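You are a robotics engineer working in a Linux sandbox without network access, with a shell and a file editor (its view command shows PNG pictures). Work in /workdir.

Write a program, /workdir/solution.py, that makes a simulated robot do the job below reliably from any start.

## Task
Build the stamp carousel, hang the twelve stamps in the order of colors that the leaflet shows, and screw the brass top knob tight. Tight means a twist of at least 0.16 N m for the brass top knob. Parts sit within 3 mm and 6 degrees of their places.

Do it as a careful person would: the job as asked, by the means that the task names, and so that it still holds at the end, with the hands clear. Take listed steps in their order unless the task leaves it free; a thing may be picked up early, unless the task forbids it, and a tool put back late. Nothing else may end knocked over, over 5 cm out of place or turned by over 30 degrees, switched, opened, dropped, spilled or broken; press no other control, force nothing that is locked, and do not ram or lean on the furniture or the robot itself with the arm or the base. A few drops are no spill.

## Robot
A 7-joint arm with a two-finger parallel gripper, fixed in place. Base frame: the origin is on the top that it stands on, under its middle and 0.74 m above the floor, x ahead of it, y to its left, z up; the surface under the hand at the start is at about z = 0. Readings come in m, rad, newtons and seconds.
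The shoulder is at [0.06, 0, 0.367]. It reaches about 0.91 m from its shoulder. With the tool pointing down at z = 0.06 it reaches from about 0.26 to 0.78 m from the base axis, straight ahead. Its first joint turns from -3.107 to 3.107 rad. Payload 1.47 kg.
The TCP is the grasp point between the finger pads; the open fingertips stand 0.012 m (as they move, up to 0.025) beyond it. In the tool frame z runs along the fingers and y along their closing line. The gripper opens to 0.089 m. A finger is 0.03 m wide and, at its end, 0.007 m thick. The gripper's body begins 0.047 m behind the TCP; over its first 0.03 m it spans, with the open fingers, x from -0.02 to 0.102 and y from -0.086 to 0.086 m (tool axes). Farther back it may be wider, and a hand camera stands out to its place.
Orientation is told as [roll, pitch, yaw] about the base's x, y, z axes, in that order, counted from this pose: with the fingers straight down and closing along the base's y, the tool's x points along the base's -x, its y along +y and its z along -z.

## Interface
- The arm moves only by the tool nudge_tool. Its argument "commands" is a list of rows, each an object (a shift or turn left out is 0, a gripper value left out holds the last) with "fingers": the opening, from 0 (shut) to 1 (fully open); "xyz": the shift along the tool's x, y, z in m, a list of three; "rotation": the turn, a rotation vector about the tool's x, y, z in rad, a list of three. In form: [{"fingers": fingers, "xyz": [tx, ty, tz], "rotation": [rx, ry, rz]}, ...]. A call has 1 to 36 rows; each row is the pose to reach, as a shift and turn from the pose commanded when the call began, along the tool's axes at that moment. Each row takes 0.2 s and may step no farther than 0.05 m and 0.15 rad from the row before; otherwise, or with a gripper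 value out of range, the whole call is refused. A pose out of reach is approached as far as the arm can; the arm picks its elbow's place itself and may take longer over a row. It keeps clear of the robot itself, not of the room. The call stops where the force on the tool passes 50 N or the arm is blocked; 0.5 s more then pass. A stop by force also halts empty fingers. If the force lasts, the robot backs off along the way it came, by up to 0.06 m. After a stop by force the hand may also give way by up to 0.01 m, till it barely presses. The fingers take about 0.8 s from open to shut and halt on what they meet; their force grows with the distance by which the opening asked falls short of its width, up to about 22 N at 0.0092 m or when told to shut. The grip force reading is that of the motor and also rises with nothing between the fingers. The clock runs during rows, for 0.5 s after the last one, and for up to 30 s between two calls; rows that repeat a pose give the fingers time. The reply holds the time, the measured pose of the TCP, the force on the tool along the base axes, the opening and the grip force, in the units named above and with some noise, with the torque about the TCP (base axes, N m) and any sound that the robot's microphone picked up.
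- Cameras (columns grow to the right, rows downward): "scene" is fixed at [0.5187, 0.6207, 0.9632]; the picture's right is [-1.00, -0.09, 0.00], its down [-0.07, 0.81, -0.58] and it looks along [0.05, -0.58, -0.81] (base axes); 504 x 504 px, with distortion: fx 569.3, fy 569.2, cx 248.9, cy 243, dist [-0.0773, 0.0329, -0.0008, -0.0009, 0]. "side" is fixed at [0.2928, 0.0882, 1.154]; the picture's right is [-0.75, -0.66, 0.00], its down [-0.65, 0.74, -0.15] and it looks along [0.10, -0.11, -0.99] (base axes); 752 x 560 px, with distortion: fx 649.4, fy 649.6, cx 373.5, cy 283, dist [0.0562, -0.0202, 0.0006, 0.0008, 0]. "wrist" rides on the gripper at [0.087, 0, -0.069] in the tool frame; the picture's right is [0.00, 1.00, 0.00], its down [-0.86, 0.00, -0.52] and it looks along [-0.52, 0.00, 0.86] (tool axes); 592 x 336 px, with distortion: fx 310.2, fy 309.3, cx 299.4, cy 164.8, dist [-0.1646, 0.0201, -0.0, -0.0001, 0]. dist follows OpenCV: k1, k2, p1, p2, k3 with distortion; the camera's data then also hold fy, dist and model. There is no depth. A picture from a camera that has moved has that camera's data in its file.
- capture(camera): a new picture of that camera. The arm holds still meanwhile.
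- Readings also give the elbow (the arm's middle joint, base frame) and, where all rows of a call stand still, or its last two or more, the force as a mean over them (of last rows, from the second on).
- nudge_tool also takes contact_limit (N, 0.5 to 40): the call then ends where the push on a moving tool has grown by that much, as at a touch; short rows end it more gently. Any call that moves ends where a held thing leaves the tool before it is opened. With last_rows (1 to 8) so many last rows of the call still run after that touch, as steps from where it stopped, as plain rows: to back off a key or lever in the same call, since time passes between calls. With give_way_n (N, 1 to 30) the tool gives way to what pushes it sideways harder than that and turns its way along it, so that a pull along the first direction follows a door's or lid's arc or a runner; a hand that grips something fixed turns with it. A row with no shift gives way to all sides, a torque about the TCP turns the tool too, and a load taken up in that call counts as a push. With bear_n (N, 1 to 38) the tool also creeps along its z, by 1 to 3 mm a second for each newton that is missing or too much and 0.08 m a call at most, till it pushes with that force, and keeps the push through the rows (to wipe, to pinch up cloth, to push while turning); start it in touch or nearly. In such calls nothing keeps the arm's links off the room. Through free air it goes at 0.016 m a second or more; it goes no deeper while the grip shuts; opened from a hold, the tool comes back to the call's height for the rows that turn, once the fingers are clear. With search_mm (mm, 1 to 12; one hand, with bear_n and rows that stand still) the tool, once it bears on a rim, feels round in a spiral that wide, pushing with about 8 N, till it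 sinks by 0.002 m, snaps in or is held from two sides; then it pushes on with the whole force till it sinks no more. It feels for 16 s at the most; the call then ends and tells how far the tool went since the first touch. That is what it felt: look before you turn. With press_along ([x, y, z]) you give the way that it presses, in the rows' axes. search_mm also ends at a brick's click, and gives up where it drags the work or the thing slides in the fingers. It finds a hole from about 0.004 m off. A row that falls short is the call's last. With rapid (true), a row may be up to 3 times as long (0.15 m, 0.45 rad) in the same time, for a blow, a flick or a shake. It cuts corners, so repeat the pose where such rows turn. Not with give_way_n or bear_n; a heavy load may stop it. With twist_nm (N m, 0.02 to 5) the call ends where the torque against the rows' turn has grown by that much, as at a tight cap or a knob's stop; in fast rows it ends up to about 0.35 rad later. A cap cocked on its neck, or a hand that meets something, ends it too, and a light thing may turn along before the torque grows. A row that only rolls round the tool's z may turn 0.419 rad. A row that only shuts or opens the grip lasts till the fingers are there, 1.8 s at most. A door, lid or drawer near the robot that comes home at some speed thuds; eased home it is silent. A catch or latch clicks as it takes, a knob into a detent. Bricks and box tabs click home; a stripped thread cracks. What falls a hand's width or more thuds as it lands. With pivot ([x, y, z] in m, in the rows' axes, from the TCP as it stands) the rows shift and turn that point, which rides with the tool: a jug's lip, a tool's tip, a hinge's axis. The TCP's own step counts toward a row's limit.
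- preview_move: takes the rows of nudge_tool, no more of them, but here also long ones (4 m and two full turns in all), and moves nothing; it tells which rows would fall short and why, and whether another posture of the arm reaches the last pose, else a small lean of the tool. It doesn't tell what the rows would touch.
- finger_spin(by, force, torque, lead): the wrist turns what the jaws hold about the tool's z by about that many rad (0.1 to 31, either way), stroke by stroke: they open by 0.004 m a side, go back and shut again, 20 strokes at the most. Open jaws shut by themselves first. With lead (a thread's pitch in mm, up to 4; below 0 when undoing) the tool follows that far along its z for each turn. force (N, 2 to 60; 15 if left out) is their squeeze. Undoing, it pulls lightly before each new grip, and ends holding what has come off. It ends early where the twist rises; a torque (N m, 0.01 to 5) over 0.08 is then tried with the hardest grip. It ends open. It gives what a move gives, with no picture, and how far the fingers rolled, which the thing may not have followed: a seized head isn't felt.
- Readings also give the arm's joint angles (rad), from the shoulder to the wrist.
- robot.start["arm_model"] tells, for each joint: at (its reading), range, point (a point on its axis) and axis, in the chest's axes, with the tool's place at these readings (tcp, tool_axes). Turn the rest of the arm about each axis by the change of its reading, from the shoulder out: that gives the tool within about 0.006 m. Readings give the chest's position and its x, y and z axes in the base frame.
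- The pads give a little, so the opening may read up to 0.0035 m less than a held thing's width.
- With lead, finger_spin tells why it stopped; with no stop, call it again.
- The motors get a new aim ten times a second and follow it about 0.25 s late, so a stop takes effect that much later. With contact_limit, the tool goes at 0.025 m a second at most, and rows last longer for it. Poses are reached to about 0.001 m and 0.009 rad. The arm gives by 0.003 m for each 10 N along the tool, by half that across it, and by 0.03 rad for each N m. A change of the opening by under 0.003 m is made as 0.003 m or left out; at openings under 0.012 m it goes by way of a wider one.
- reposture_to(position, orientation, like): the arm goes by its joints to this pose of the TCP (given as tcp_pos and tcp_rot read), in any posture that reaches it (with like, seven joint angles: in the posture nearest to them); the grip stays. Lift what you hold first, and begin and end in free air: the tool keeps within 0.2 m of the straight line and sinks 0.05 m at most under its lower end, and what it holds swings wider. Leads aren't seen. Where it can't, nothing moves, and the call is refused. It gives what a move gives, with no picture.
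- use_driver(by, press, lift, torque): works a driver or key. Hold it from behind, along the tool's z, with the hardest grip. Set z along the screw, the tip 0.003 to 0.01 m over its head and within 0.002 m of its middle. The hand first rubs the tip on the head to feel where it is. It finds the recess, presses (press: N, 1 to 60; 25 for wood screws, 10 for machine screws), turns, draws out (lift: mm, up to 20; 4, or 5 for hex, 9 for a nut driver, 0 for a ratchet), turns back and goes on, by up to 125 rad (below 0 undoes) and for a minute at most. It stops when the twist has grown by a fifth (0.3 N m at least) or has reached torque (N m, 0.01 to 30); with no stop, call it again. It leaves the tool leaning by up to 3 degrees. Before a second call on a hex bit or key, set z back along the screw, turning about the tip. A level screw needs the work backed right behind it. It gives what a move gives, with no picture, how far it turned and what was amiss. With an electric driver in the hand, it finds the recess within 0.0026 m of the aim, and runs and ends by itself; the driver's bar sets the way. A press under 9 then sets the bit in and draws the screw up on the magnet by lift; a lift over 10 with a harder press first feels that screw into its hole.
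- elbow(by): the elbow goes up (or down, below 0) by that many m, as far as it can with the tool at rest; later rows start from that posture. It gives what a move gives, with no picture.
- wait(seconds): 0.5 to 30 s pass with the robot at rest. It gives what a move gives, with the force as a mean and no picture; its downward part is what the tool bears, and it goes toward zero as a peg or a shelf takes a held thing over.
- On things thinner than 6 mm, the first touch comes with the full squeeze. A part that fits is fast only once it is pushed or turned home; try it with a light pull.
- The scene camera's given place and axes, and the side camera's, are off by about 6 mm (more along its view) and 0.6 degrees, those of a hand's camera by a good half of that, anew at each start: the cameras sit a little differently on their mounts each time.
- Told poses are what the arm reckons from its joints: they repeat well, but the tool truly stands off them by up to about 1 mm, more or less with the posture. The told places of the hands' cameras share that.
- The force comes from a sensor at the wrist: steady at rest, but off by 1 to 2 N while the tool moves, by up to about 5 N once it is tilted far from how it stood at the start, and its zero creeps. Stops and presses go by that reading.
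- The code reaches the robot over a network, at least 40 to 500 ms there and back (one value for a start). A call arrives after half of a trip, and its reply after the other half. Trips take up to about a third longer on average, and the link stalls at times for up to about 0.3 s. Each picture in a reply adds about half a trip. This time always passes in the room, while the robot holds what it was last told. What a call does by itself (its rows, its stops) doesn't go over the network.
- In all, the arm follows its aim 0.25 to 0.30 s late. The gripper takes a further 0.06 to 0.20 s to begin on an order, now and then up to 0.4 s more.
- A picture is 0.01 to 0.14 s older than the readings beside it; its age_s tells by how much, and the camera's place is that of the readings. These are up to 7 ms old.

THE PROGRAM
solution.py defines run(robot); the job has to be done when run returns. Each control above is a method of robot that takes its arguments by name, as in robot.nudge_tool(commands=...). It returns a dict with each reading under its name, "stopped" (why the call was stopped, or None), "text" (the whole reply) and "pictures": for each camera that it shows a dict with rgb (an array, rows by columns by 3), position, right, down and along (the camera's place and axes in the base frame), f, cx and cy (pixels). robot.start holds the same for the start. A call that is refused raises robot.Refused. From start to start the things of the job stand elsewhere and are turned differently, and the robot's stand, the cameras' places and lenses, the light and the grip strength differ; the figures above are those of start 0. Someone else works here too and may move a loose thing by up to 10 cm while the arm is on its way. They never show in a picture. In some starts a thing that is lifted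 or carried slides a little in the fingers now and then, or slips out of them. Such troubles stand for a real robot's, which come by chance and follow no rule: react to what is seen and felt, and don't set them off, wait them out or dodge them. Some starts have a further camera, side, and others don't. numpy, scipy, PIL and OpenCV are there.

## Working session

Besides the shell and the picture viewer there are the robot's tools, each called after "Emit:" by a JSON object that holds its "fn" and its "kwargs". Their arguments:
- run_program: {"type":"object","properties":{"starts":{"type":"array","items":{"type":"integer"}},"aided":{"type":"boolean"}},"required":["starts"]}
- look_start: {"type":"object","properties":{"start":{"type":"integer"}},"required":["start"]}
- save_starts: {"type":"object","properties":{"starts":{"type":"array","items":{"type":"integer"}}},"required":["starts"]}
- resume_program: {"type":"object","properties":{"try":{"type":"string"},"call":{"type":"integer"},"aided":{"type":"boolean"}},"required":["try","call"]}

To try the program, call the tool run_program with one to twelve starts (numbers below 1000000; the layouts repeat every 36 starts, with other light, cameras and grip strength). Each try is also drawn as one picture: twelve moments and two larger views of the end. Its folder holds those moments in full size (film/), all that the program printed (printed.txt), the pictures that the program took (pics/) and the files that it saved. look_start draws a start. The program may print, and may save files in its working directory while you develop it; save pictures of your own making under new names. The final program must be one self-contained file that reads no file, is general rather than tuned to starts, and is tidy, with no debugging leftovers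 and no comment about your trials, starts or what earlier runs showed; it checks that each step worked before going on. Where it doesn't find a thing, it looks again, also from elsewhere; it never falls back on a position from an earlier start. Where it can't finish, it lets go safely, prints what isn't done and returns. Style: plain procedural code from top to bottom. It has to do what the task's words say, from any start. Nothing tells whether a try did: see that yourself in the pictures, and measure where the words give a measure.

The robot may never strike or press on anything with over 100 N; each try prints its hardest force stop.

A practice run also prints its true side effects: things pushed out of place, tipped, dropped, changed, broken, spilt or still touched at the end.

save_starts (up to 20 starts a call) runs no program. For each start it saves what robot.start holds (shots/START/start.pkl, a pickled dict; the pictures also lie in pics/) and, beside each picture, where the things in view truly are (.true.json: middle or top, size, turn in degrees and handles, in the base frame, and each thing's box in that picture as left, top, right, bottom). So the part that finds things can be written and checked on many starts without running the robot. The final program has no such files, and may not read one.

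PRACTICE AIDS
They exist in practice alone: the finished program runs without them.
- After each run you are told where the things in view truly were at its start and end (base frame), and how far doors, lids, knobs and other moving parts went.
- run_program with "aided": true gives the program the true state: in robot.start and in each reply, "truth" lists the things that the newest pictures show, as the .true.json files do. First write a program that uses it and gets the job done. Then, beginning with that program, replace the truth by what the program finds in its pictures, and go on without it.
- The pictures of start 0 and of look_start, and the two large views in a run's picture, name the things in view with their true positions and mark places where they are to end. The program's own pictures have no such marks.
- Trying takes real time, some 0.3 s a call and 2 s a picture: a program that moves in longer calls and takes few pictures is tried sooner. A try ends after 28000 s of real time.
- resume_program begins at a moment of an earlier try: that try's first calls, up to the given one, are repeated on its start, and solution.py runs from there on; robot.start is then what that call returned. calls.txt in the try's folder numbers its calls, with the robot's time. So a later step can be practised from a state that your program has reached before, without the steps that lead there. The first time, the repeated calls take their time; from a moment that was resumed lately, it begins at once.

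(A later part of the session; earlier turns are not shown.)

```bash
cd /workdir && cat src/f_room.py src/g_looking.py
```

```text
# ---------------------------------------------------------------- keeping clear of things

SHOULDER = np.array([0.06, 0.0, 0.367])
ABOVE_LOOSE_THINGS = 0.06
# No camera shows what hangs over the table, so the hand stays as low as the job allows.
HIGHEST_HAND = 0.36


# The edges of the plate that the arm stands on.
ROBOT_PLATE = np.vstack([box_corners([0.138], np.linspace(-0.128, 0.22, 60), [0.07, 0.085, 0.1]),
                         box_corners(np.linspace(-0.135, 0.138, 46), [-0.128, 0.22], [0.07, 0.085, 0.1])])


def hand_blocks(opening):
    """The hand as blocks in the tool frame, each from its lowest to its highest corner; the fingers come first."""
    tip, inner = fingertip(opening), opening / 2
    finger = np.array([[(-0.015, inner, tip - 0.010), (0.015, inner + 0.009, tip)],
                       [(-0.015, inner, tip - 0.045), (0.015, inner + 0.014, tip - 0.008)],
                       [(-0.016, inner, tip - 0.060), (0.016, inner + 0.028, tip - 0.037)],
                       [(-0.020, inner, -0.077), (0.020, 0.055 + 0.35 * opening, tip - 0.05)]])
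    body = np.array([[(-0.022, -0.05, -0.077), (0.022, 0.05, -0.047)], [(-0.03, -0.05, -0.11), (0.03, 0.05, -0.077)],
                     [(-0.04, -0.05, -0.17), (0.04, 0.05, -0.11)], [(-0.057, -0.016, -0.122), (-0.03, 0.016, -0.085)],
                     [(0.06, -0.023, -0.10), (0.102, 0.023, -0.067)], [(0.03, -0.023, -0.13), (0.112, 0.023, -0.085)],
                     [(-0.05, -0.05, -0.21), (0.05, 0.05, -0.17)], [(-0.085, -0.085, -0.31), (0.085, 0.085, -0.21)]])
    return np.vstack([np.stack([finger, np.sort(finger * (1, -1, 1), 1)], 1).reshape(-1, 2, 3), body])


def hand_corners(p, R, blocks):
    return p + np.where(box_corners(*[(0, 1)] * 3)[None], blocks[:, 1:], blocks[:, :1]).reshape(-1, 3) @ R.T


def things_at(*places):
    return [thing for thing in state['things'] if thing['where'] in places]


def in_sight():
    """Everything that is known to stand on the table."""
    return things_at('table', 'stand', 'rack') + [state['stand']] * (state['stand'] is not None)


def cloud(things):
    return np.vstack([thing['p'] + SURFACES[thing['kind']] @ thing['R'].T for thing in things] + [np.zeros((0, 3))])


def obstacles(but=()):
    things = in_sight() + [state['leaflet']] * (state['leaflet'] is not None)
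    return np.vstack([cloud([thing for thing in things if not any(thing is other for other in but)]), ROBOT_PLATE])


def wrist_at(p, R):
    return p - 0.247 * R[:, 2]


def room_to_forearm(p, R, points):
    """The gap between points and the wrist and forearm, with the elbow up."""
    wrist = wrist_at(p, R)
    reach = wrist - 0.07 * heading(azimuth(wrist)) - SHOULDER
    length = np.clip(np.linalg.norm(reach), 0.1, 0.645)
    bend = np.arccos((0.298 ** 2 + length ** 2 - 0.351 ** 2) / (0.596 * length))
    slope = np.arctan2(reach[2], np.hypot(reach[0], reach[1])) + bend
    forearm = SHOULDER + 0.298 * (np.cos(slope) * heading(azimuth(wrist)) + np.sin(slope) * UP) - wrist
    tall = points[points[:, 2] > wrist[2] - 0.15] - wrist
    share = np.clip(tall @ forearm / (forearm @ forearm), 0, 0.7)
    return np.min(np.linalg.norm(tall - np.outer(share, forearm), axis=1) - 0.09, initial=0.1)


def room(p, R, opening, points, held=None):
    """The gap between points and the arm at a pose, with what it holds; at most 0.1."""
    local = (points - p) @ R
    local = local[np.all((local > (-0.2, -0.2, -0.36)) & (local < (0.2, 0.2, 0.16)), 1)]
    gaps = [room_to_forearm(p, R, points)]
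    if len(local):
        gaps += [np.sqrt((np.maximum(np.maximum(low - local, local - high), 0) ** 2).sum(1).min())
                 for low, high in hand_blocks(opening)]
        if held is not None:
            own = (local - middle_of(held)) @ held['R']
            gaps.append(np.hypot(np.maximum(np.hypot(own[:, 0], own[:, 1]) - RADII[held['kind']], 0),
                                 np.maximum(np.abs(own[:, 2]) - HEIGHTS[held['kind']] / 2, 0)).min())
    return min(gaps)


def room_to_walls(p, R, opening):
    """The gap between the hand and the table, or the walls that may stand behind the leaflet and at its far end."""
    corners = hand_corners(p, R, hand_blocks(opening)[4:])
    gaps = [corners[:, 2].min() - 0.006]
    leaflet = state['leaflet']
    if leaflet is not None:
        local = (corners - leaflet['p']) @ leaflet['R']
        away = -np.sign((state['stand']['p'] - leaflet['p']) @ leaflet['R'][:, 0])
        gaps += [0.165 - local[:, 1].max(), 0.235 - (away * local[:, 0]).max()]
    return min(gaps)


def within_reach(p, R):
    wrist = wrist_at(p, R) - SHOULDER
    along = wrist @ R[:, 2]
    return (np.hypot(along, np.linalg.norm(wrist - along * R[:, 2]) - 0.076) < 0.638
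            and np.hypot(wrist[0], wrist[1]) > 0.215
            and p[2] < HIGHEST_HAND + 0.001 and 0.7 - 2 * np.pi < to_arm(p, R)[3] < -0.28
            and all(np.linalg.norm(wrist_at(p, R) - place) > 0.05 for place in state['blocked']))


def cramp(p, R):
    """By how much the wrist is so near the shoulder that the elbow has to swing out."""
    wrist = wrist_at(p, R)
    return max(0.215 + 0.35 * (wrist[2] - 0.33) - radius_of(wrist),
               0.175 - np.hypot(radius_of(wrist) - 0.076, wrist[2] - SHOULDER[2]), 0)


def best_plan(plans, points, held=None):
    """The plan with the best mix of a low cost and room for the arm; None if none can be carried out.

    A plan has a 'cost', the 'poses' that it goes through and the fingers' 'opening'."""
    best, lowest = None, np.inf
    for plan in sorted(plans, key=lambda plan: plan['cost']):
        if plan['cost'] < lowest and all(within_reach(*pose) for pose in plan['poses']):
            gap = min(min(room(*pose, plan['opening'], points, held), room_to_walls(*pose, plan['opening']))
                      for pose in plan['poses'])
            cramped = max(cramp(*pose) for pose in plan['poses'])
            total = plan['cost'] + 0.03 / np.clip(gap, 0.001, 0.03) - 1 + 50 * cramped
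            if gap > 0.002 and total < lowest:
                best, lowest = dict(plan, room=gap), total
    return best


def lowest_point(p, R, opening, held):
    heights = hand_corners(p, R, hand_blocks(opening))[:, 2]
    if held is not None:
        heights = np.r_[heights, p[2] + cloud([held]) @ R[2]]
    return heights.min()


def route(p, R, opening=None):
    """Stations in arm terms from here to a pose, raised as far as it takes to pass over what is in the way."""
    held, points, opening = holding(), obstacles(), max(state['reply']['gripper_width'], opening or 0)
    floor = ABOVE_LOOSE_THINGS if state['stand'] is not None and state['stand']['where'] == 'table' else ROD_TOP
    stations = np.linspace(here_in_arm(), to_arm(p, R), 13)
    for c in stations:
        c[2] += max(floor + 0.02 - lowest_point(*from_arm(c), opening, held), 0)
        while c[2] < HIGHEST_HAND and room(*from_arm(c), opening, points, held) < 0.025:
            c[2] = min(c[2] + 0.015, HIGHEST_HAND)
    heights = np.max([np.r_[stations[1:, 2], 0], stations[:, 2], np.r_[0, stations[:-1, 2]]], 0)
    stations[:, 2] = np.minimum(np.maximum.accumulate(heights), np.maximum.accumulate(heights[::-1])[::-1])
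    return stations


def follow_route(robot, p, R, opening=None):
    """Goes up, round the arm's axis and down to a pose; tells whether it got there."""
    stations, step = route(p, R, opening), 0.042 if holding() is None else 0.032
    here, first, last = (state['p'], state['R']), from_arm(stations[0]), from_arm(stations[-1])
    poses = straight(here, first, step) * bool(first[0][2] > here[0][2] + 0.002) + through(stations, step)
    return follow(robot, poses + straight(last, (p, R), step) * bool(last[0][2] > p[2] + 0.0005), opening)


def reposture(robot):
    """Asks for the plain posture at the present pose; tells whether the arm found a way to it."""
    c = here_in_arm()
    try:
        note(robot.reposture_to(position=state['reply']['tcp_pos'], orientation=state['reply']['tcp_rot'],
                                like=[float(c[0]), -0.2, 0.0, 2.3, 0.0, 1.0, float(np.clip(-np.pi - c[3], -3, 3))]))
    except robot.Refused:
        return False
    check_grip()
    return True


def restore_posture(robot, p, R):
    """Brings the elbow back over the line from the shoulder to the hand, before the way to a pose."""
    line(robot, [*state['p'][:2], min(route(p, R)[0, 2] + 0.025, HIGHEST_HAND)])
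    if abs(note(robot.elbow(by=0.3))['joint angles'][2]) > 1.2 or not reposture(robot):
        # A shoulder that has turned right round swings the hand as it turns back, least so with the upper arm upright.
        bearing = azimuth(p if state['stand'] is None else state['stand']['p'])
        follow_route(robot, *from_arm([bearing, 0.453, 0.34, np.clip(here_in_arm()[3], -5, -1), 0, 0]))
        note(robot.elbow(by=0.3))
        reposture(robot)


def try_travel(robot, p, R, opening=None):
    """Takes the hand to a pose, with the elbow up; tells whether the arm could reach it."""
    for attempt in range(3):
        if abs(state['reply']['joint angles'][2]) > 0.7 or attempt > 0:
            restore_posture(robot, p, R)
        if follow_route(robot, p, R, opening):
            return True
        if state['reply']['stopped']:
            break
    state['blocked'] = state['blocked'][-2:] + [wrist_at(p, R)]
    if state['reply']['stopped']:
        raise RuntimeError(f"the arm was stopped on its way: {state['reply']['stopped']}")
    return False


def travel(robot, p, R, opening=None):
    if not try_travel(robot, p, R, opening):
        raise RuntimeError("the arm can't get to where it has to be")


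# ---------------------------------------------------------------- looking round

def screened(target, eye):
    """How far what is on the rod reaches into the line of sight to a place on the table."""
    crossings = [(thing, target + (eye - target) * (thing['p'][2] - target[2]) / (eye[2] - target[2]))
                 for thing in things_at('stand')]
    return sum(max(RADII[thing['kind']] + 0.05 - np.linalg.norm(crossing - thing['p']), 0)
               for thing, crossing in crossings if target[2] < 0.06)


def is_in_front(place, angle):
    """Whether a place lies within an angle, round the arm's axis, of the stand."""
    return abs(wrap(azimuth(place) - azimuth(state['stand']['p']))) < angle


def look_at(robot, target, yaw, slant=0.5, distance=0.31, earlier=()):
    """A picture of a place, about towards the yaw and apart from earlier views; None if there is no room for one."""
    held = holding()
    # A held rack hides the middle of the picture, so the place is then seen past its side.
    sides = (-0.85, 0.85) if held is not None and held['kind'] in RACKS else (0,)
    plans = [{'cost': abs(change) + 8 * farther + abs(flatter), 'opening': FULL_OPENING,
              'poses': [aimed(target + side * (distance + farther) * heading(yaw + change + np.pi / 2),
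                              yaw + change, slant + flatter, distance + farther)]}
             for change in np.arange(-12, 12) * np.pi / 12 for farther in (0, 0.05, 0.12)
             for flatter in (0, 0.25, 0.5) for side in sides]
    for plan in plans:
        p, R = plan['poses'][0]
        eye = p + R @ state['told']['p']
        nearness = sum(max(0.11 - np.linalg.norm(eye - camera_of(view)[0]), 0) for view in earlier)
        plan['cost'] += 0.5 * np.linalg.norm(p - state['p']) + 30 * nearness + 40 * screened(target, eye)
    plans = [plan for plan in plans
             if cramp(*plan['poses'][0]) == 0 and is_in_front(wrist_at(*plan['poses'][0]), 1.25)]
    plan = best_plan(plans, obstacles(), held)
    if plan is None or not try_travel(robot, *plan['poses'][0], FULL_OPENING if held is None else None):
        return None
    return look(robot)


def look_twice(robot, target, rolls=(-1.1, -2.5), **options):
    """Pictures of a place from two sides."""
    views = []
    for roll in sorted(rolls, key=lambda roll: abs(roll - here_in_arm()[3])):
        view = look_at(robot, target, azimuth(target) + roll, earlier=views, **options)
        views += [] if view is None else [view]
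    return views


def arrange():
    """Puts what is on the carousel where the stand and the racks' turns say that it is."""
    for thing in things_at('stand'):
        thing['p'] = state['stand']['p'] * (1, 1, 0) + thing['seat'] * UP
    for stamp in things_at('rack'):
        stamp.update(p=hanging_place(stamp['rack'], slot_angle(stamp)), R=np.eye(3))


def slot_angle(stamp):
    return yaw_of(stamp['rack']) + stamp['slot'] * pitch_of(stamp['rack']['kind'])


def hanging_place(rack, angle):
    return rack['p'] + RACKS[rack['kind']][3] * heading(angle) + (DISC - HEAD_UNDERSIDE) * UP


def carried():
    return [in_world(held) for held in things_at('hand')]


def carousel():
    """The stand with all that is on it, as one body."""
    return together(state['stand'], things_at('stand', 'rack'))


def find_stand(robot, attempt):
    """Looks for the stand round its last place, farther with each attempt; tells whether it is found."""
    stand = state['stand']
    stand['where'] = 'lost'
    views = look_twice(robot, stand['p'] + 0.08 * UP, (-0.1 - attempt, -1.5 - attempt), distance=0.33)
    turns = np.arange(-3, 3) * np.pi / 24 if things_at('stand') else (0.0,)
    if things_at('rack'):
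        turns = np.arange(-np.pi, np.pi, np.pi / 24)
    found = candidates(views, carousel(), 0.08 + 0.04 * attempt, 0.006, 4, turns, others=carried())
    fit(views, found, FLAT_TURNING, carried(), reaches=(6, 4, 3, 2, 1.5))
    best = max(found, key=lambda thing: thing['match'])
    if best['match'] > 0.45:
        for thing in things_at('stand'):
            thing['R'] = best['R'] @ stand['R'].T @ thing['R']
        stand.update(p=best['p'], where='table')
        arrange()
    return stand['where'] == 'table'


def measure_rod(robot, views=None):
    """Takes the stand's place from two near pictures of its rod, and gives them; seeks the stand if it has gone."""
    stand = state['stand']
    for attempt in range(4):
        if (attempt > 0 or stand['where'] == 'lost') and not find_stand(robot, attempt):
            continue
        if attempt > 0 or views is None:
            views = look_twice(robot, stand['p'] + 0.17 * UP, distance=0.23)
        found = settle(views, carousel(), carried(), 0.008)
        if found['match'] > 0.45:
            stand['p'] = found['p']
            arrange()
            fit(views, [stand], FLAT, things_at('stand', 'rack') + carried(), reaches=(3, 2, 1.5, 1.5))
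            state['rod seen'] = found['match'], stand['match'], stand['p'] - found['p'], stand['p']
            arrange()
            return views
    raise RuntimeError("the stand can't be found")


def has_stayed(robot):
    """Whether the stand is seen where it is believed to be, from one side or else from another."""
    stand, views = state['stand'], []
    for roll in (-1.4, -0.6):
        view = look_at(robot, stand['p'] + 0.11 * UP, azimuth(stand['p']) + roll, 1.0, 0.27, views)
        if view is not None:
            views.append(view)
            found = settle([view], carousel(), carried(), 0.003)
            state[str(roll) + ' stand seen'] = found['match'], found['p'] - stand['p']
            if found['match'] > 0.4 and np.linalg.norm(found['p'] - stand['p']) < 0.003:
                return True
    return False


def likely_stands(views, place, span):
    """Places within the arm's working range where the views seem to show the stand, best first."""
    found = candidates(views, make_thing('stand', place), span, 0.008, 8)
    return [stand for stand in found if 0.22 < radius_of(stand['p']) < 0.68] or found


def look_round(robot):
    """Finds the stand and the leaflet, and gives four pictures, all round, from over the stand."""
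    pictures = robot.start['pictures']
    views = [fixed_view(pictures[name]) for name in pictures if name != 'wrist']
    views.append(hand_view(pictures['wrist'], state['told'], state['mount'], state['reply']['gripper_width']))
    line(robot, [*state['p'][:2], HIGHEST_HAND])
    place = likely_stands(views, [0.35, 0, 0], 0.55)[0]['p']
    for attempt in range(4):
        views = []
        for roll in np.radians([-45, -135, -225, -315])[::(-1) ** attempt]:
            travel(robot, place + HIGHEST_HAND * UP, posture(azimuth(place) + roll, 0.17 + 0.05 * attempt),
                   FULL_OPENING)
            views.append(look(robot))
        stand = likely_stands(views[1:], place, 0.4)[0]
        calibrate(views[1:], [stand])
        if is_seen(stand):
            place = stand['p']
            state['leaflet'] = find_leaflet(views, place)
            if state['leaflet'] is not None:
                state['stand'] = dict(stand, where='table')
                return views
        state['mount'].update(state['told'])
    raise RuntimeError("the stand and the leaflet can't be found")


STOCK = {'large rack': 1, 'small rack': 1, 'dish': 1, 'stamp': 12, 'long sleeve': 2, 'knob': 1, 'short sleeve': 1}


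def take_stock(views, kinds):
    """Notes all loose parts of these kinds that the views show."""
    state['things'] = []
    for kind in kinds:
        found = discover(views, kind, state['stand']['p'], 0.55, STOCK[kind], in_sight())
        state['things'] += [dict(thing, name=kind, where='table') for thing in found if is_on_the_table(thing['p'])]


def is_on_the_table(place, overhang=0.15):
    """Whether a place lies between the leaflet and the robot, give or take an overhang, and not in the robot's foot."""
    leaflet = state['leaflet']
    x, y, _ = (place - leaflet['p']) @ leaflet['R']
    front = (ARM_AXIS - leaflet['p']) @ leaflet['R'][:, 1]
    return front - overhang < y < (0 if abs(x) < 0.2 else 0.17) and radius_of(place) > 0.11


def survey(robot):
    """Finds all parts, and where the hand camera truly sits."""
    wide = look_round(robot)
    take_stock(wide, ('large rack', 'small rack', 'dish', 'stamp'))
    groups = [[thing['p'] for thing in state['things'] if (thing['kind'] == 'stamp') == stamps]
              for stamps in (False, True)]
    near = []
    for group, rolls in zip(groups, ((-5.5, -1.1), (-1.5, -2.8))):
        if group:
            near += look_twice(robot, np.mean(group, 0), rolls)
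    rod = measure_rod(robot)
    calibrate(wide + near + rod, [state['stand']] + [thing for thing in state['things'] if thing['kind'] != 'dish'])
    state['mount']['slack'] = 6
    fit(rod, [state['stand']], FLAT)
    fit(wide + near + rod, [state['leaflet']], FLAT_TURNING)
    take_stock(wide + near, STOCK)
    for thing in state['things']:
        if thing['kind'] == 'stamp':
            thing['colour'] = head_colour(near + rod, thing)
    state['things'] = [thing for thing in state['things'] if thing.get('colour', 0) is not None]
    for kind, count in STOCK.items():
        for _ in range(count - sum(thing['kind'] == kind for thing in state['things'])):
            state['things'].append(dict(make_thing(kind, state['stand']['p']), name=kind, where='lost'))
            hunt(robot, state['things'][-1])
    state['homes'] = [dict(thing) for thing in state['things']]


def read_leaflet(robot):
    """Gives each stamp the rack and the slot that the leaflet's drawing from above shows for its colour."""
    leaflet = state['leaflet']
    stamps = [thing for thing in state['things'] if thing['kind'] == 'stamp']
    heads = np.array([stamp['colour'] for stamp in stamps])
    for aside, distance in ((-0.9, 0.25), (-0.5, 0.3), (-1.2, 0.28)):
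        view = look_at(robot, on_sheet(leaflet, *np.array(PLAN_PLACE)),
                       yaw_of(leaflet) + np.pi / 2 + aside, 0.62, distance)
        picture = None if view is None else plan_picture(view, leaflet)
        if picture is not None:
            dots = plan_colours(picture)
            gaps = colour_gaps(dots - dots.mean(0), heads - heads.mean(0))
            places, order = linear_sum_assignment(gaps ** 2)
            if gaps[places, order].max() < 0.45:
                for place, k in zip(places, order):
                    rack = part('large rack' if place < 8 else 'small rack')
                    stamps[k].update(rack=rack, slot=place % 8,
                                     name=f"stamp for slot {place % 8 + 1} of the {rack['name']}")
                return
    raise RuntimeError("the order of the colours can't be read")


def part(kind):
    return next(thing for thing in state['things'] if thing['kind'] == kind)


def recognise(views, found, wanted):
    """The part that a stray is: the wanted one or, by its colour, another stamp that has gone; else None."""
    if found['kind'] != 'stamp':
        return wanted
    colour = head_colour(views, found, in_sight())
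    if colour is None:
        return None
    wanted.setdefault('colour', colour)
    gone = [thing for thing in things_at('lost', 'table') if 'colour' in thing
            and (thing['where'] == 'lost' or not is_seen(settle(views, thing, in_sight())))]
    gaps = colour_gaps([colour], [thing['colour'] for thing in gone])[0]
    state['colour seen'] = gaps.min(), gone[np.argmin(gaps)]['name']
    return gone[np.argmin(gaps)] if gaps.min() < found['match'] - 0.15 else None


def hunt(robot, thing):
    """Looks for a part that isn't where it was, standing or fallen: first there, then farther and farther round."""
    thing['where'] = 'lost'
    last, tried = middle_of(thing) * (1, 1, 0), []
    rings = [(0, 1), (0.2, 6), (0.42, 10), (0.65, 14)]
    for place in [last + radius * heading(2 * np.pi * k / count) for radius, count in rings for k in range(count)]:
        at_hand = radius_of(place) < 0.9 and is_in_front(place, 1.5) and is_on_the_table(place, 0.05)
        if np.any(place != last) and not at_hand:
            continue
        guesses = [guess for view in look_twice(robot, place, distance=0.34)
                   for guess in spot_strays(view, thing['kind'], place, in_sight())]
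        for guess in sorted(guesses, key=lambda guess: -guess['match'])[:4]:
            times_tried = sum(gap_across(guess, other) < 0.02 for other in tried)
            if not is_on_the_table(guess['p']) or times_tried >= 1 + (guess['match'] > 0.55):
                continue
            close = look_twice(robot, middle_of(guess), ((-1.1, -2.5), (-0.4, -3.4))[len(tried) % 2], distance=0.24)
            tried.append(guess)
            found = pin_down(close, guess, in_sight()) if len(close) == 2 else None
            state[str(len(tried)) + ' stray seen'] = (guess, guess['match']) + (() if found is None else (found, found['match'], found['R'][:, 2]))
            owner = None if found is None else recognise(close, found, thing)
            if owner is not None:
                owner.update(p=found['p'], R=found['R'], where='table')
            if owner is thing:
                return
    raise RuntimeError(f"the {thing['name']} can't be found")
```

```bash
cd /workdir && sed -n 1,330p src/h_handling.py
```

```text
# ---------------------------------------------------------------- picking up and putting down

def is_by_its_ends(held):
    return abs(held['R'][1, 2]) > 0.7


def width_of(thing, R):
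    """The width of a part along the closing line of a hand with these axes."""
    return HEIGHTS[thing['kind']] if abs(thing['R'][:, 2] @ R[:, 1]) > 0.7 else GRIPS[thing['kind']][0]


def lean_of(held):
    """The lean of the hand at which a held part is upright; half a turn if there is none."""
    return np.pi if is_by_its_ends(held) else np.arctan2(-held['R'][0, 2], -held['R'][2, 2])


def carrying_pose(held, place, yaw):
    """The tool pose at which a held part stands upright at a place."""
    R = posture(yaw, lean_of(held))
    return place - R @ held['p'], R


def in_tool(thing, p, R):
    """A part as the fingers hold it when they shut at a tool pose: they centre it and square it up between them."""
    held = dict(thing, R=R.T @ thing['R'])
    axis = held['R'][:, 2]
    held['R'] = turn(np.cross(axis, axis * ((0, 1, 0) if is_by_its_ends(held) else (1, 0, 1)))) @ held['R']
    held['p'] = (R.T @ (middle_of(thing) - p)) * (1, 0, 1) - HEIGHTS[thing['kind']] / 2 * held['R'][:, 2]
    return held


def grasp_pose(thing, yaw, lean):
    """The tool pose at which the fingers take a part as deeply as they may."""
    diameter, _, lowest, _ = GRIPS[thing['kind']]
    R, axis = posture(yaw, lean), thing['R'][:, 2]
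    width = width_of(thing, R)
    if is_upright(thing) or thing['kind'] not in ON_ITS_SIDE:
        up, lean = axis, -np.arcsin(R[:, 0] @ axis)
        across = 0.0 if thing['kind'] == 'long sleeve' else 0.013 * lean
        grip = thing['p'] + lowest * axis
    else:
        up, across = UP, np.clip(0.015 * lean, -0.012, 0.012)
        share = 0.5 if width != diameter else 0.81 if thing['kind'] == 'stamp' else 0.55
        grip = thing['p'] + share * HEIGHTS[thing['kind']] * axis
        grip[2] = max(grip[2] - diameter / 2 * np.linalg.norm(axis[:2]), 0) + 0.002
    return grip + (0.015 - abs(across)) * abs(np.sin(lean)) * up - R @ (across, 0, fingertip(width)), R


def suits(held, spare=0.0):
    """Whether a part can go to its place as it is held, with so much lean to spare."""
    lean = lean_of(held)
    if abs(lean) > 0.9 - spare:
        return False
    p, R = carrying_pose(held, held.get('seat', 0) * UP, 0)
    width = GRIPS[held['kind']][0]
    fingertips = hand_corners(p, R, hand_blocks(width)[:2])[:, 2].min() - held.get('seat', 0)
    if held['kind'] == 'stamp':
        return spare - 0.05 < lean < 0.55 - spare and HEAD_UNDERSIDE + 0.0005 < fingertips < 0.05
    return (fingertips > (-0.012 if held['kind'] == 'knob' else 0.002)
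            and room(p, R, width, SURFACES['stand']) > 0.0015 + 0.02 * spare)


def can_stand(held):
    """Whether the hand clears the table when it stands a part on it as it is held."""
    heights = hand_corners(*carrying_pose(held, np.zeros(3), 0), hand_blocks(FULL_OPENING / 2)[4:])[:, 2]
    return abs(lean_of(held)) < 1.0 and heights.min() > 0.012


def grasps(thing):
    """Ways to take a part; those cost least that suit its place, then those that let it be stood up or laid down."""
    _, opening, _, best_lean = GRIPS[thing['kind']]
    yaws, leans = azimuth(thing['p']) - np.arange(0.3, 5.6, 0.15), best_lean + 0.05 * np.arange(-32, 20)
    if not is_upright(thing):
        leans = np.arange(-0.95, 0.9, 0.1)
    if abs(thing['R'][2, 2]) < 0.93:
        quarters = np.arange(0, 4, 1 if thing['kind'] in ON_ITS_SIDE else 2) * np.pi / 2
        yaws = np.arctan2(thing['R'][1, 2], thing['R'][0, 2]) + quarters[:, None] + np.array([-0.2, 0, 0.2])
    plans = []
    for lean in leans[np.abs(leans) < 0.96]:
        for k, yaw in enumerate(np.ravel(yaws)):
            p, R = grasp_pose(thing, yaw, lean)
            if k == 0 or thing['R'][2, 2] < 0.9999:
                held = in_tool(thing, p, R)
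                ways_on = [suits(held, 0.08), can_stand(held), -2.55 < lean_of(held) < 2.25, True]
                unfit = (2 * abs(lean_of(held) - best_lean) + 6 * ways_on.index(True)
                         + 5 * np.linalg.norm(R @ held['R'][:, 2] - thing['R'][:, 2]))
            plans.append({'cost': unfit + 0.3 * abs(wrap(yaw - azimuth(p) + 1.6)), 'yaw': yaw, 'lean': lean,
                          'opening': opening if is_upright(thing) else width_of(thing, R) + 0.012,
                          'thing': thing, 'poses': [(p - back * R[:, 2], R) for back in (0, 0.035, 0.075)]})
    return plans


def plan_grasp(thing, refused=()):
    """The best way to take a part, but for those near the refused ones; None if there is no room for any."""
    plans = grasps(thing) + (grasps(end_for_end(thing)) if 'sleeve' in thing['kind'] and not is_upright(thing) else [])
    for other in refused:
        plans = [plan for plan in plans
                 if abs(wrap(plan['yaw'] - other['yaw'])) + abs(plan['lean'] - other['lean']) > 0.25]
    plan = best_plan(plans, obstacles(but=[thing]))
    if plan is not None:
        thing.update(plan['thing'])
    return plan


def is_itself(view, found, thing):
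    """Whether a part found at a thing's place is that thing."""
    if not is_seen(found):
        return False
    others = [other for other in in_sight() if other is not thing]
    colour = head_colour([view], found, others) if thing['kind'] == 'stamp' else None
    return colour is None or colour_gaps([colour], [thing['colour']])[0, 0] < 0.45


def grip(robot, thing, p, R):
    """Shuts the fingers on a part at a tool pose; tells whether they hold it."""
    width, opening = width_of(thing, R), state['reply']['gripper_width']
    line(robot, p, R, step=0.005, contact_limit=4)
    # Beside a fallen part, a finger may land on a tray's rim and still reach below the part's middle.
    arrived = np.linalg.norm(state['p'] - p) < (0.004 if is_upright(thing) else 0.008)
    if arrived and abs(set_fingers(robot, 0) - width) < 0.004:
        thing.update(in_tool(thing, state['p'], state['R']), where='hand')
        return True
    set_fingers(robot, opening)
    line(robot, state['p'] - 0.06 * R[:, 2])
    return False


def pick(robot, thing):
    """Picks a part up from the table, wherever it is by now; tells whether there was room for that."""
    refused = []
    for _ in range(6):
        before, sought = dict(thing), thing['where'] == 'lost'
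        if sought:
            hunt(robot, thing)
        plan = plan_grasp(thing, refused)
        if plan is None:
            return False
        travel(robot, *plan['poses'][-1], plan['opening'])
        view = look(robot)
        found = settle([view], thing, in_sight(), 0.012)
        state['part seen'] = found['match'], view['tool_R'].T @ (found['p'] - thing['p'])
        if is_itself(view, found, thing):
            unmoved = is_upright(thing) and gap_across(found, thing) < 0.004
            thing.update(R=found['R'], p=thing['p'] if unmoved else found['p'])
        elif not (sought and gap_across(before, thing) < 0.004):
            thing['where'] = 'lost'
            continue
        if grip(robot, thing, *grasp_pose(thing, plan['yaw'], plan['lean'])):
            lift(robot)
            return True
        refused.append(plan)
        thing['where'] = 'lost'
    raise RuntimeError(f"the {thing['name']} can't be picked up")


def lift(robot):
    """Lifts what is held off the table; next to the robot's own plate, the hand draws back as it rises."""
    p, R = state['p'], state['R']
    if min(room(p + rise * UP, R, state['reply']['gripper_width'], ROBOT_PLATE, holding())
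           for rise in (0.02, 0.04, 0.07)) < 0.01:
        line(robot, p + 0.004 * UP - 0.02 * R[:, 2], step=0.004, contact_limit=12)
        line(robot, state['p'] + 0.02 * UP + 0.025 * heading(np.arctan2(-R[1, 2], -R[0, 2])),
             step=0.008, contact_limit=12)
    follow(robot, straight((state['p'], R), (state['p'] + 0.014 * UP, R), 0.007)
           + straight((state['p'] + 0.014 * UP, R), (state['p'] + 0.065 * UP, R), 0.02))


def release(robot, where):
    """Opens the fingers and draws them back along their length."""
    held = holding()
    held.update(in_world(held), where=where)
    set_fingers(robot, width_of(held, state['R']) + 0.011)
    start, loose, clear = [(state['p'] - back * state['R'][:, 2], state['R']) for back in (0, 0.02, 0.06)]
    follow(robot, straight(start, loose, 0.008) + straight(loose, clear, 0.02))


def resting_pose(held, spot, yaw, lean):
    """The tool pose at which a held part touches the table, its middle over a spot."""
    R = posture(yaw, lean)
    return spot - (R @ middle_of(held)) * (1, 1, 0) - (cloud([held]) @ R[2]).min() * UP, R


def flat_spots(size):
    """Places with level ground for a part of a size: where the racks lay, and the bare table round the stand."""
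    spots = []
    for home in state['homes']:
        spare = RADII[home['kind']] - size
        if home['kind'] in RACKS and spare >= 0:
            spots += [home['p'] + spare * heading(azimuth(home['p']) + np.pi + aside)
                      for aside in (-1.6, -0.5, 0.5, 1.6)]
    for radius in (0.13 + size, 0.19 + size) if state['stand']['where'] == 'table' else ():
        for angle in np.arange(0, 2 * np.pi, 0.3):
            spot = state['stand']['p'] * (1, 1, 0) + radius * heading(angle)
            if is_on_the_table(spot, 0) and all(np.linalg.norm(spot - home['p']) > RADII[home['kind']] + size + 0.05
                                                for home in state['homes']):
                spots.append(spot)
    return spots


def put_down(robot):
    """Stands the held part on a free spot, or else lays it there so that it can be taken more handily."""
    held, points = holding(), obstacles()
    upright, size, plans = lean_of(held), max(RADII[held['kind']], HEIGHTS[held['kind']] / 2), []
    leans = [upright] if abs(upright) < 1.05 else []
    if held['kind'] in ON_ITS_SIDE and abs(upright) > 0.6:
        leans.append(np.clip(upright - np.sign(upright) * ON_ITS_SIDE[held['kind']][0], -1.0, 0.62))
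    for spot in flat_spots(size):
        gap = np.linalg.norm((points - spot)[:, :2], axis=1).min() - size
        for roll in np.arange(0.4, 5.6, 0.3) if gap > 0.02 else ():
            yaw = azimuth(spot) - roll
            for lean in leans:
                p, R = resting_pose(held, spot, yaw, lean)
                poses = [(p, R), (p + 0.03 * UP, R), (p - 0.06 * R[:, 2], R)]
                if lean != upright:
                    steep = posture(yaw + np.pi * (upright < 0), -0.95)
                    poses += [(spot + 0.015 * UP - back * steep[:, 2], steep) for back in (0.02, 0.095)]
                cost = 0.1 / min(gap, 0.07) + 4 * abs(radius_of(spot) - 0.42) + 0.3 * abs(roll - 1.6)
                plans.append({'cost': cost + 8 * (lean != upright), 'poses': poses,
                              'opening': width_of(held, np.eye(3)) + 0.018})
    plan = best_plan(plans, points)
    if plan is None:
        raise RuntimeError(f"there is no room to put the {held['name']} down")
    p, R = plan['poses'][0]
    travel(robot, p + 0.03 * UP, R)
    line(robot, p - 0.012 * UP, R, step=0.004, contact_limit=2.5)
    height = p[2] + R[2] @ held['p']
    release(robot, 'table')
    held['p'][2] = height
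    if is_upright(held):
        held['R'] = turn(UP * yaw_of(held))


def part_in_the_way(thing):
    """The loose part nearest to a thing that there is room to take."""
    grip_place = dict(thing, p=thing['p'] + 0.3 * HEIGHTS[thing['kind']] * thing['R'][:, 2])
    for other in sorted(things_at('table'), key=lambda other: gap_across(other, grip_place) - RADII[other['kind']]):
        near = gap_across(other, grip_place) < 0.1 + RADII[other['kind']]
        if other is not thing and near and plan_grasp(other) is not None:
            return other
    thing['where'] = 'lost'
    raise RuntimeError(f"there is no room to take the {thing['name']}")


def fetch(robot, thing):
    """Gets a part into the fingers as its place needs it; sets aside what is in the way, or takes a new grip."""
    for _ in range(9):
        if thing['where'] == 'hand' and suits(thing):
            return
        if holding() is not None:
            put_down(robot)
        if not pick(robot, thing):
            pick(robot, part_in_the_way(thing))
    raise RuntimeError(f"the {thing['name']} can't be gripped as its place needs")


# ---------------------------------------------------------------- threading parts onto the rod

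def on_rod(held, height, yaw):
    return carrying_pose(held, state['stand']['p'] * (1, 1, 0) + height * UP, yaw)


def held_height():
    return in_world(holding())['p'][2]


def is_by_the_rod(thing, distance):
    return np.linalg.norm((thing['p'] - state['stand']['p'])[:2]) < distance


def threading_yaw(held):
    plans = []
    for roll in np.arange(0.4, 5.6, 0.2):
        yaw = azimuth(state['stand']['p']) - roll
        p, R = on_rod(held, held['seat'], yaw)
        plans.append({'cost': 0.5 * abs(roll - 1.4), 'yaw': yaw, 'opening': GRIPS[held['kind']][0] + 0.011,
                      'poses': [(p, R), (p - 0.06 * R[:, 2], R), on_rod(held, ROD_TOP + 0.03, yaw)]})
    plan = best_plan(plans, obstacles(but=things_at('stand') + [state['stand']]))
    if plan is None:
        raise RuntimeError(f"there is no room to put the {held['name']} on the rod")
    return plan['yaw']


def steer(robot, p, R):
    """Goes to a pose, more closely than one move does, unless something is in the way."""
    for _ in range(3):
        if not line(robot, p, R, step=0.005, contact_limit=8) or np.linalg.norm((state['p'] - p)[:2]) < 0.0007:
            return


def lower_to_seat(robot, seat):
    """Lowers the held part along the rod, easing it on where it binds; tells whether it came to rest."""
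    unloaded, seated, stuck = np.array(state['reply']['contact_force']), min(seat + 0.004, ROD_TOP - 0.0043), False
    for _ in range(8):
        if line(robot, state['p'] - (held_height() - seat + 0.01) * UP, step=0.005, contact_limit=4):
            return False
        before = held_height()
        if before < seated:
            break
        search = {'search_mm': 4} if stuck else {}
        note(robot.nudge_tool(commands=[{}] * (1 if search else 25), bear_n=6,
                              press_along=[float(v) for v in -state['R'][2]], **search))
        check_grip()
        stuck = held_height() > before - 0.002
        if (stuck and search) or held_height() < seated or not is_by_the_rod(in_world(holding()), 0.009):
            break
        push = (np.array(note(robot.wait(seconds=0.5))['contact_force']) - unloaded) * (1, 1, 0)
        line(robot, state['p'] + np.clip(0.0003 * push, -0.0012, 0.0012))
    return True


def thread(robot, thing):
    """Slides a part down the rod to its seat and keeps hold of it; a wide part is set down to seek a moved stand."""
    fetch(robot, thing)
    stand = state['stand']
    if stand['where'] == 'lost' or not has_stayed(robot):
        find_stand(robot, 0)
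        if RADII[thing['kind']] > 0.03:
            put_down(robot)
        measure_rod(robot)
        fetch(robot, thing)
    yaw = threading_yaw(thing)
    travel(robot, *on_rod(thing, ROD_TOP + 0.02, yaw))
    steer(robot, *on_rod(thing, ROD_TOP + 0.01, yaw))
    rests = lower_to_seat(robot, thing['seat'])
    state['seat seen'] = held_height() - thing['seat'], in_world(thing)['p'] - stand['p']
    if not (rests and is_by_the_rod(in_world(thing), 0.009)
            and held_height() < min(thing['seat'] + 0.015, ROD_TOP - 0.0015)):
        line(robot, state['p'] + (ROD_TOP + 0.03 - held_height()) * UP, step=0.005, contact_limit=15)
```

```bash
cd /workdir && sed -n 331,620p src/h_handling.py; cat src/i_run.py
```

```text
        put_down(robot)
        measure_rod(robot)
        thing['where'] = 'lost'
        raise RuntimeError(f"the {thing['name']} didn't go down to its seat")


def is_on_its_seat(robot, thing):
    """Whether a part that left the fingers by the rod is on its seat; if so, that is noted."""
    if thing['where'] != 'lost' or not is_by_the_rod(thing, 0.02):
        return False
    seated = make_thing(thing['kind'], state['stand']['p'] * (1, 1, 0) + thing['seat'] * UP)
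    for rolls in ((-1.1, -2.5), (-0.4, -1.8)):
        views = look_twice(robot, state['stand']['p'] + 0.17 * UP, rolls, distance=0.23)
        found = settle(views, seated, things_at('stand', 'rack'), 0.008)
        state['on seat seen'] = found['match'], found['p'] - seated['p']
        if found['match'] > 0.42:
            thing.update(where='stand', R=found['R'])
            arrange()
            measure_rod(robot, views)
            return True
    return False


def mount(robot, thing):
    """Puts a part on the rod and lets go of it, unless it has slid there by itself."""
    if thing['where'] == 'stand' or is_on_its_seat(robot, thing):
        return
    thread(robot, thing)
    release(robot, 'lost')
    if not is_on_its_seat(robot, thing):
        raise RuntimeError(f"the {thing['name']} isn't on its seat")


# ---------------------------------------------------------------- hanging the stamps

# How far a stamp's neck moves sideways in its slot before it takes the rack along.
NECK_PLAY = 0.0012


def hanging_pose(held, rack, angle, out=0.0, up=0.0):
    """The tool pose at which a held stamp is at its place in a slot at an angle, or so far outside and above it."""
    return carrying_pose(held, hanging_place(rack, angle) + out * heading(angle) + up * UP, angle + np.pi)


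def hanging_side(rack, angles, sweep):
    """The best of the angles round the rod to work at and then swing clockwise by the sweep; None if none will do."""
    stamp = make_thing('stamp', np.zeros(3))
    held = in_tool(stamp, *grasp_pose(stamp, 0, GRIPS['stamp'][3]))
    plans = [{'cost': abs(wrap(angle + np.pi - azimuth(rack['p']) + 0.9)), 'angle': angle, 'opening': 0.035,
              'poses': [hanging_pose(held, rack, angle, 0.037)]
              + [hanging_pose(held, rack, angle - swing) for swing in np.linspace(0, sweep, 3)]}
             for angle in angles]
    plan = best_plan(plans, obstacles(but=things_at('stand', 'rack') + [state['stand']]))
    return None if plan is None else plan['angle']


def stamps_of(rack):
    return [thing for thing in state['things'] if thing.get('rack') is rack]


def see_turn(view, rack):
    """Notes how a rack is turned, by its slots and its stamps' colours; tells whether the view shows it on the rod."""
    count, pitch = RACKS[rack['kind']][0], pitch_of(rack['kind'])
    hung = [stamp for stamp in stamps_of(rack) if stamp['where'] == 'rack']
    others = [thing for thing in in_sight() if not any(thing is own for own in hung + [rack])] + carried()
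    found = settle([view], together(rack, hung), others, 0.006)
    state[rack['kind'] + ' seen'] = found['match'], found['p'] - rack['p'], yaw_of(found), wrap(yaw_of(found) - yaw_of(rack))
    if found['match'] < 0.45 or np.linalg.norm(found['p'] - rack['p']) > 0.003:
        return False
    likeness = np.zeros(count)
    for k in range(count):
        colour = head_colour([view], make_thing('stamp', hanging_place(rack, yaw_of(found) + k * pitch)), others)
        for stamp in hung if colour is not None else ():
            likeness[k - stamp['slot']] += max(0.35 - colour_gaps([colour], [stamp['colour']])[0, 0], -0.25)
    state[rack['kind'] + ' colours seen'] = len(hung), likeness[0], likeness[1:].max()
    slots_on = np.argmax(likeness) if likeness[0] < -0.1 and likeness.max() > 0.15 else 0
    rack['R'] = turn(UP * (yaw_of(found) + slots_on * pitch))
    arrange()
    return True


def see_rack(robot, rack, angle):
    """Looks down on a rack from one side, notes how the racks are turned, and gives the picture."""
    for attempt in range(3):
        view = look_at(robot, rack['p'] + 0.03 * heading(angle), angle + np.pi + 0.4 * attempt, 0.7, 0.28)
        if view is not None and see_turn(view, rack):
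            if rack['kind'] == 'small rack':
                see_turn(view, part('large rack'))
            return view
        measure_rod(robot)
    raise RuntimeError(f"the {rack['name']} can't be made out on the rod")


def inspect_slot(robot, stamp, side):
    """Looks whether a stamp hangs straight in its slot, clear of the studs at the mouth; notes where it is."""
    rack, others = stamp['rack'], [thing for thing in in_sight() if thing is not stamp]
    for aside in (0, 0.6):
        view = see_rack(robot, rack, side + wrap(slot_angle(stamp) - side) / 2 - aside)
        place, outward = hanging_place(rack, slot_angle(stamp)), heading(slot_angle(stamp))
        heads = [settle([view], make_thing('head', place + out * outward), [t for t in others if t is not rack], 0.005)
                 for out in (0, 0.011)]
        head = max(heads, key=lambda head: head['match'])
        foot = settle([view], dict(head, kind='foot'), others + [head], 0.006)
        askew = is_seen(foot) and (foot['p'] - head['p']) @ outward > 0.0007
        state['head seen'] = head['match'], turn(-UP * slot_angle(stamp)) @ (head['p'] - place), foot['match'], (foot['p'] - head['p']) @ outward
        if is_seen(head):
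            in_place = np.linalg.norm(head['p'] - place) < 0.004
            stamp.update(p=head['p'], R=head['R'], where='rack', checked=in_place and not askew)
            return
    stamp.update(where='lost', checked=False)


def check_stamps(robot, top_rack):
    """Looks at the racks from all round; a hung stamp whose slot is seen without it counts as lost."""
    views = [see_rack(robot, top_rack, azimuth(top_rack['p']) + np.pi + roll) for roll in (-0.9, -2.8, -4.7)]
    for stamp in things_at('rack'):
        others = [thing for thing in in_sight() if thing is not stamp]
        heads = [settle([view], make_thing('head', stamp['p']), others) for view in views]
        state[stamp['name'] + ' hung seen'] = [np.array([head['shown'], head['match'], gap_across(head, stamp)]) for head in heads]
        if (any(head['shown'] > 0.5 for head in heads)
                and not any(is_seen(head) and gap_across(head, stamp) < 0.004 for head in heads)):
            stamp.update(where='lost', checked=False)


def insert_stamp(robot, stamp, side):
    """Fetches a stamp and slides its neck into its slot from outside."""
    rack = stamp['rack']
    fetch(robot, stamp)
    see_rack(robot, rack, side + wrap(slot_angle(stamp) - side) / 2)
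    if stamp_at_hand([stamp], side) is None:
        raise RuntimeError(f"the {rack['name']} has been turned")
    outside, inside = [hanging_pose(stamp, rack, slot_angle(stamp), out, 0.01) for out in (0.037, 0)]
    travel(robot, *outside)
    line(robot, *inside, step=0.004, contact_limit=3)
    if np.linalg.norm(state['p'] - inside[0]) > 0.006:
        line(robot, *outside, step=0.005)
        put_down(robot)
        raise RuntimeError(f"the {stamp['name']} didn't go into its slot")


def take_hung_stamp(robot, stamp):
    p, R = grasp_pose(stamp, slot_angle(stamp) + np.pi, GRIPS['stamp'][3])
    travel(robot, p - 0.05 * R[:, 2], R, GRIPS['stamp'][1])
    if not grip(robot, stamp, p, R):
        raise RuntimeError(f"the {stamp['name']} can't be gripped in its slot")


def angle_round_rod(place):
    return np.arctan2(*(place - state['stand']['p'])[1::-1])


def seat_stamp(robot, stamp, end):
    """Turns the rack by the held stamp, whose neck is in its slot, to an end angle, and lets the stamp down."""
    rack, start = stamp['rack'], slot_angle(stamp)
    play = np.sign(wrap(end - start)) * NECK_PLAY / RACKS[rack['kind']][3]
    try:
        follow(robot, straight((state['p'], state['R']), hanging_pose(stamp, rack, start, 0, 0.008), 0.004)
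               + spaced(lambda s: hanging_pose(stamp, rack, start + s * (wrap(end - start) + play), 0, 0.008), 0.005),
               contact_limit=8)
        line(robot, *hanging_pose(stamp, rack, angle_round_rod(in_world(stamp)['p']) - play, 0, -0.003),
             step=0.003, contact_limit=2.5)
        release(robot, 'rack')
    finally:
        place = (stamp if holding() is None else in_world(stamp))['p']
        rack['R'] = turn(UP * (angle_round_rod(place) - stamp['slot'] * pitch_of(rack['kind'])))
        stamp['checked'] = False
        arrange()


def stamp_at_hand(stamps, side):
    """Of these stamps, the one whose slot is nearest to a side and has room for the hand; None if there is none."""
    for stamp in sorted(stamps, key=lambda stamp: abs(wrap(slot_angle(stamp) - side))):
        angle = slot_angle(stamp)
        if abs(wrap(angle - side)) < 1.3 and hanging_side(stamp['rack'], [angle], 0) is not None:
            return stamp
    return None


def waiting_stamps(rack):
    return [stamp for stamp in stamps_of(rack) if not stamp.get('checked')]


def misalignment(rack):
    """How far a rack is turned from where the leaflet shows it over the large rack."""
    return wrap(yaw_of(rack) - yaw_of(part('large rack')))


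def end_angle(stamp, side):
    """Where to leave a slot: so that the next one comes to the working side, or at last as the leaflet shows it."""
    rack, pitch = stamp['rack'], pitch_of(stamp['rack']['kind'])
    aligned = slot_angle(stamp) - misalignment(rack)
    if all(other is stamp for other in waiting_stamps(rack)):
        if abs(misalignment(rack)) < 0.3 or abs(wrap(aligned - side + pitch / 2)) < pitch / 2 + 0.25:
            return aligned
    return side - pitch


def working_side(rack):
    side = hanging_side(rack, np.arange(0, 2 * np.pi, 0.1), pitch_of(rack['kind']))
    if side is None:
        raise RuntimeError(f"there is no room to hang stamps on the {rack['name']}")
    return side


def serve_slot(robot, rack):
    """Hangs the stamp of the slot at hand, or takes hold of it if it hangs there, and turns the rack on by it."""
    side = working_side(rack)
    stamp = stamp_at_hand(waiting_stamps(rack), side) or stamp_at_hand(stamps_of(rack), side)
    if stamp is None:
        raise RuntimeError(f"no slot of the {rack['name']} can be reached")
    has_hung = 'checked' in stamp
    if stamp['where'] == 'rack' or (stamp['where'] == 'lost' and (has_hung or is_by_the_rod(stamp, 0.11))):
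        if holding() is not None:
            put_down(robot)
        inspect_slot(robot, stamp, side)
    if stamp['where'] == 'rack':
        take_hung_stamp(robot, stamp)
    else:
        insert_stamp(robot, stamp, side)
    seat_stamp(robot, stamp, end_angle(stamp, side))
    inspect_slot(robot, stamp, side)


def number_slots(robot, rack):
    """Counts an empty rack's slots so that, filled in turn, it ends lined up with the large rack."""
    count, pitch, side = RACKS[rack['kind']][0], pitch_of(rack['kind']), working_side(rack)
    see_rack(robot, rack, side)
    last = np.argmin(np.abs(wrap(yaw_of(part('large rack')) + np.arange(count) * pitch - side + pitch / 2)))
    first = stamp_at_hand(stamps_of(rack), side)
    if first is not None:
        rack['R'] = turn(UP * (slot_angle(first) - (last + 1) * pitch))


def fill_rack(robot, rack):
    """Hangs a rack's stamps one after the other from the same side, turning the rack on by a slot each time."""
    persist(number_slots, robot, rack)
    for round_number in range(4 * RACKS[rack['kind']][0]):
        persist(serve_slot, robot, rack)
        if not waiting_stamps(rack) and abs(misalignment(rack)) < 0.035 + 0.002 * round_number:
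            persist(check_stamps, robot, rack)
            if not waiting_stamps(rack):
                return
    raise RuntimeError(f"the stamps don't hang on the {rack['name']} as they should")


# ---------------------------------------------------------------- the knob

TIGHT_KNOB = 0.2163


def see_knob(robot, knob):
    """Notes how high the knob sits on the rod, or that it isn't there."""
    views = look_twice(robot, state['stand']['p'] + 0.21 * UP, slant=0.9, distance=0.22)
    trials = [make_thing('knob', state['stand']['p'] * (1, 1, 0) + height * UP)
              for height in np.linspace(TIGHT_KNOB, knob['seat'], 4)]
    fit(views, trials, np.array([0.003, 0.003, 0.003, 0, 0, 0]))
    found = max(trials, key=lambda trial: trial['match'])
    state['knob seen'] = found['match'], found['p'] - state['stand']['p']
    knob.update(p=found['p'], R=found['R'], where='stand' if is_seen(found) else 'lost')


def screw_on(robot, knob):
    """Sets the knob on the rod and turns it down till it is tight."""
    if knob['where'] == 'lost' and is_by_the_rod(knob, 0.02):
        see_knob(robot, knob)
    if knob['where'] == 'stand':
        p, R = grasp_pose(knob, azimuth(knob['p']) - 1.4, 0)
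        travel(robot, p + 0.03 * UP, R, GRIPS['knob'][1])
        steer(robot, p, R)
    else:
        thread(robot, knob)
        knob.update(in_world(knob), where='stand')
        if np.linalg.norm((state['p'] - knob['p'])[:2]) > 0.001 or state['R'][2, 2] > -0.9995:
            set_fingers(robot, 0.042)
            on_top = make_thing('knob', [*state['stand']['p'][:2], knob['p'][2]])
            steer(robot, *grasp_pose(on_top, np.arctan2(state['R'][1, 1], state['R'][0, 1]) - np.pi / 2, 0))
    # Weak fingers slip before they reach the higher twist; the lower one is still above what counts as tight.
    for torque in (0.24, 0.24, 0.24, 0.19):
        if note(robot.finger_spin(by=15, force=15, torque=torque, lead=1.25))['stopped']:
            break
    tight = 'torque' in str(state['reply']['stopped'])
    line(robot, state['p'] + 0.05 * UP)
    see_knob(robot, knob)
    if not tight or knob['where'] != 'stand' or knob['p'][2] > TIGHT_KNOB + 0.003:
        raise RuntimeError("the knob didn't come tight")
    state['tight'] = True


# ---------------------------------------------------------------- the job

def persist(step, robot, *arguments):
    """Carries out a step, starting it anew when something goes wrong on the way."""
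    for attempt in range(6):
        try:
            return step(robot, *arguments)
        except (RuntimeError, robot.Refused) as trouble:
            if attempt == 5:
                raise
            print(f'Trying again: {trouble}.')
            if holding() is None and state['reply']['gripper_width'] < 0.02:
                set_fingers(robot, 0.034)
                line(robot, state['p'] - 0.04 * state['R'][:, 2], step=0.01)


def get_ready(robot):
    survey(robot)
    read_leaflet(robot)


def add(robot, kind, seat):
    """Puts the next part of a kind on the rod."""
    thing = max((t for t in things_at('table', 'lost') if t['kind'] == kind), key=lambda t: radius_of(t['p']))
    thing['seat'] = seat
    persist(screw_on if kind == 'knob' else mount, robot, thing)


def let_down_here(robot):
    line(robot, state['p'] - held_height() * UP, step=0.005, contact_limit=3)
    release(robot, 'lost')


def let_go(robot):
    """Leaves the hand empty and clear of the work."""
    for way in (put_down, let_down_here):
        try:
            if holding() is not None:
                way(robot)
        except Exception as trouble:
            print(f'While letting go: {trouble}.')
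    line(robot, [*state['p'][:2], HIGHEST_HAND], contact_limit=10)


def run(robot):
    start_up(robot)
    try:
        persist(get_ready, robot)
        add(robot, 'long sleeve', 0.022)
        add(robot, 'large rack', 0.072)
        fill_rack(robot, part('large rack'))
        add(robot, 'long sleeve', 0.092)
        add(robot, 'small rack', 0.142)
        fill_rack(robot, part('small rack'))
        add(robot, 'short sleeve', 0.162)
        add(robot, 'dish', 0.188)
        add(robot, 'knob', 0.2235)
        persist(check_stamps, robot, part('small rack'))
        if things_at('lost'):
            raise RuntimeError('a stamp has left its slot')
        print('Done.')
    except Exception as trouble:
        missing = sorted({thing['kind'] for thing in things_at('table', 'lost', 'hand')})
        print(f"Not done: {trouble}. Not in place: {', '.join(missing) or 'no part that was found'}. "
              f"The knob {'is' if state['tight'] else 'is not'} tight.")
        let_go(robot)
```

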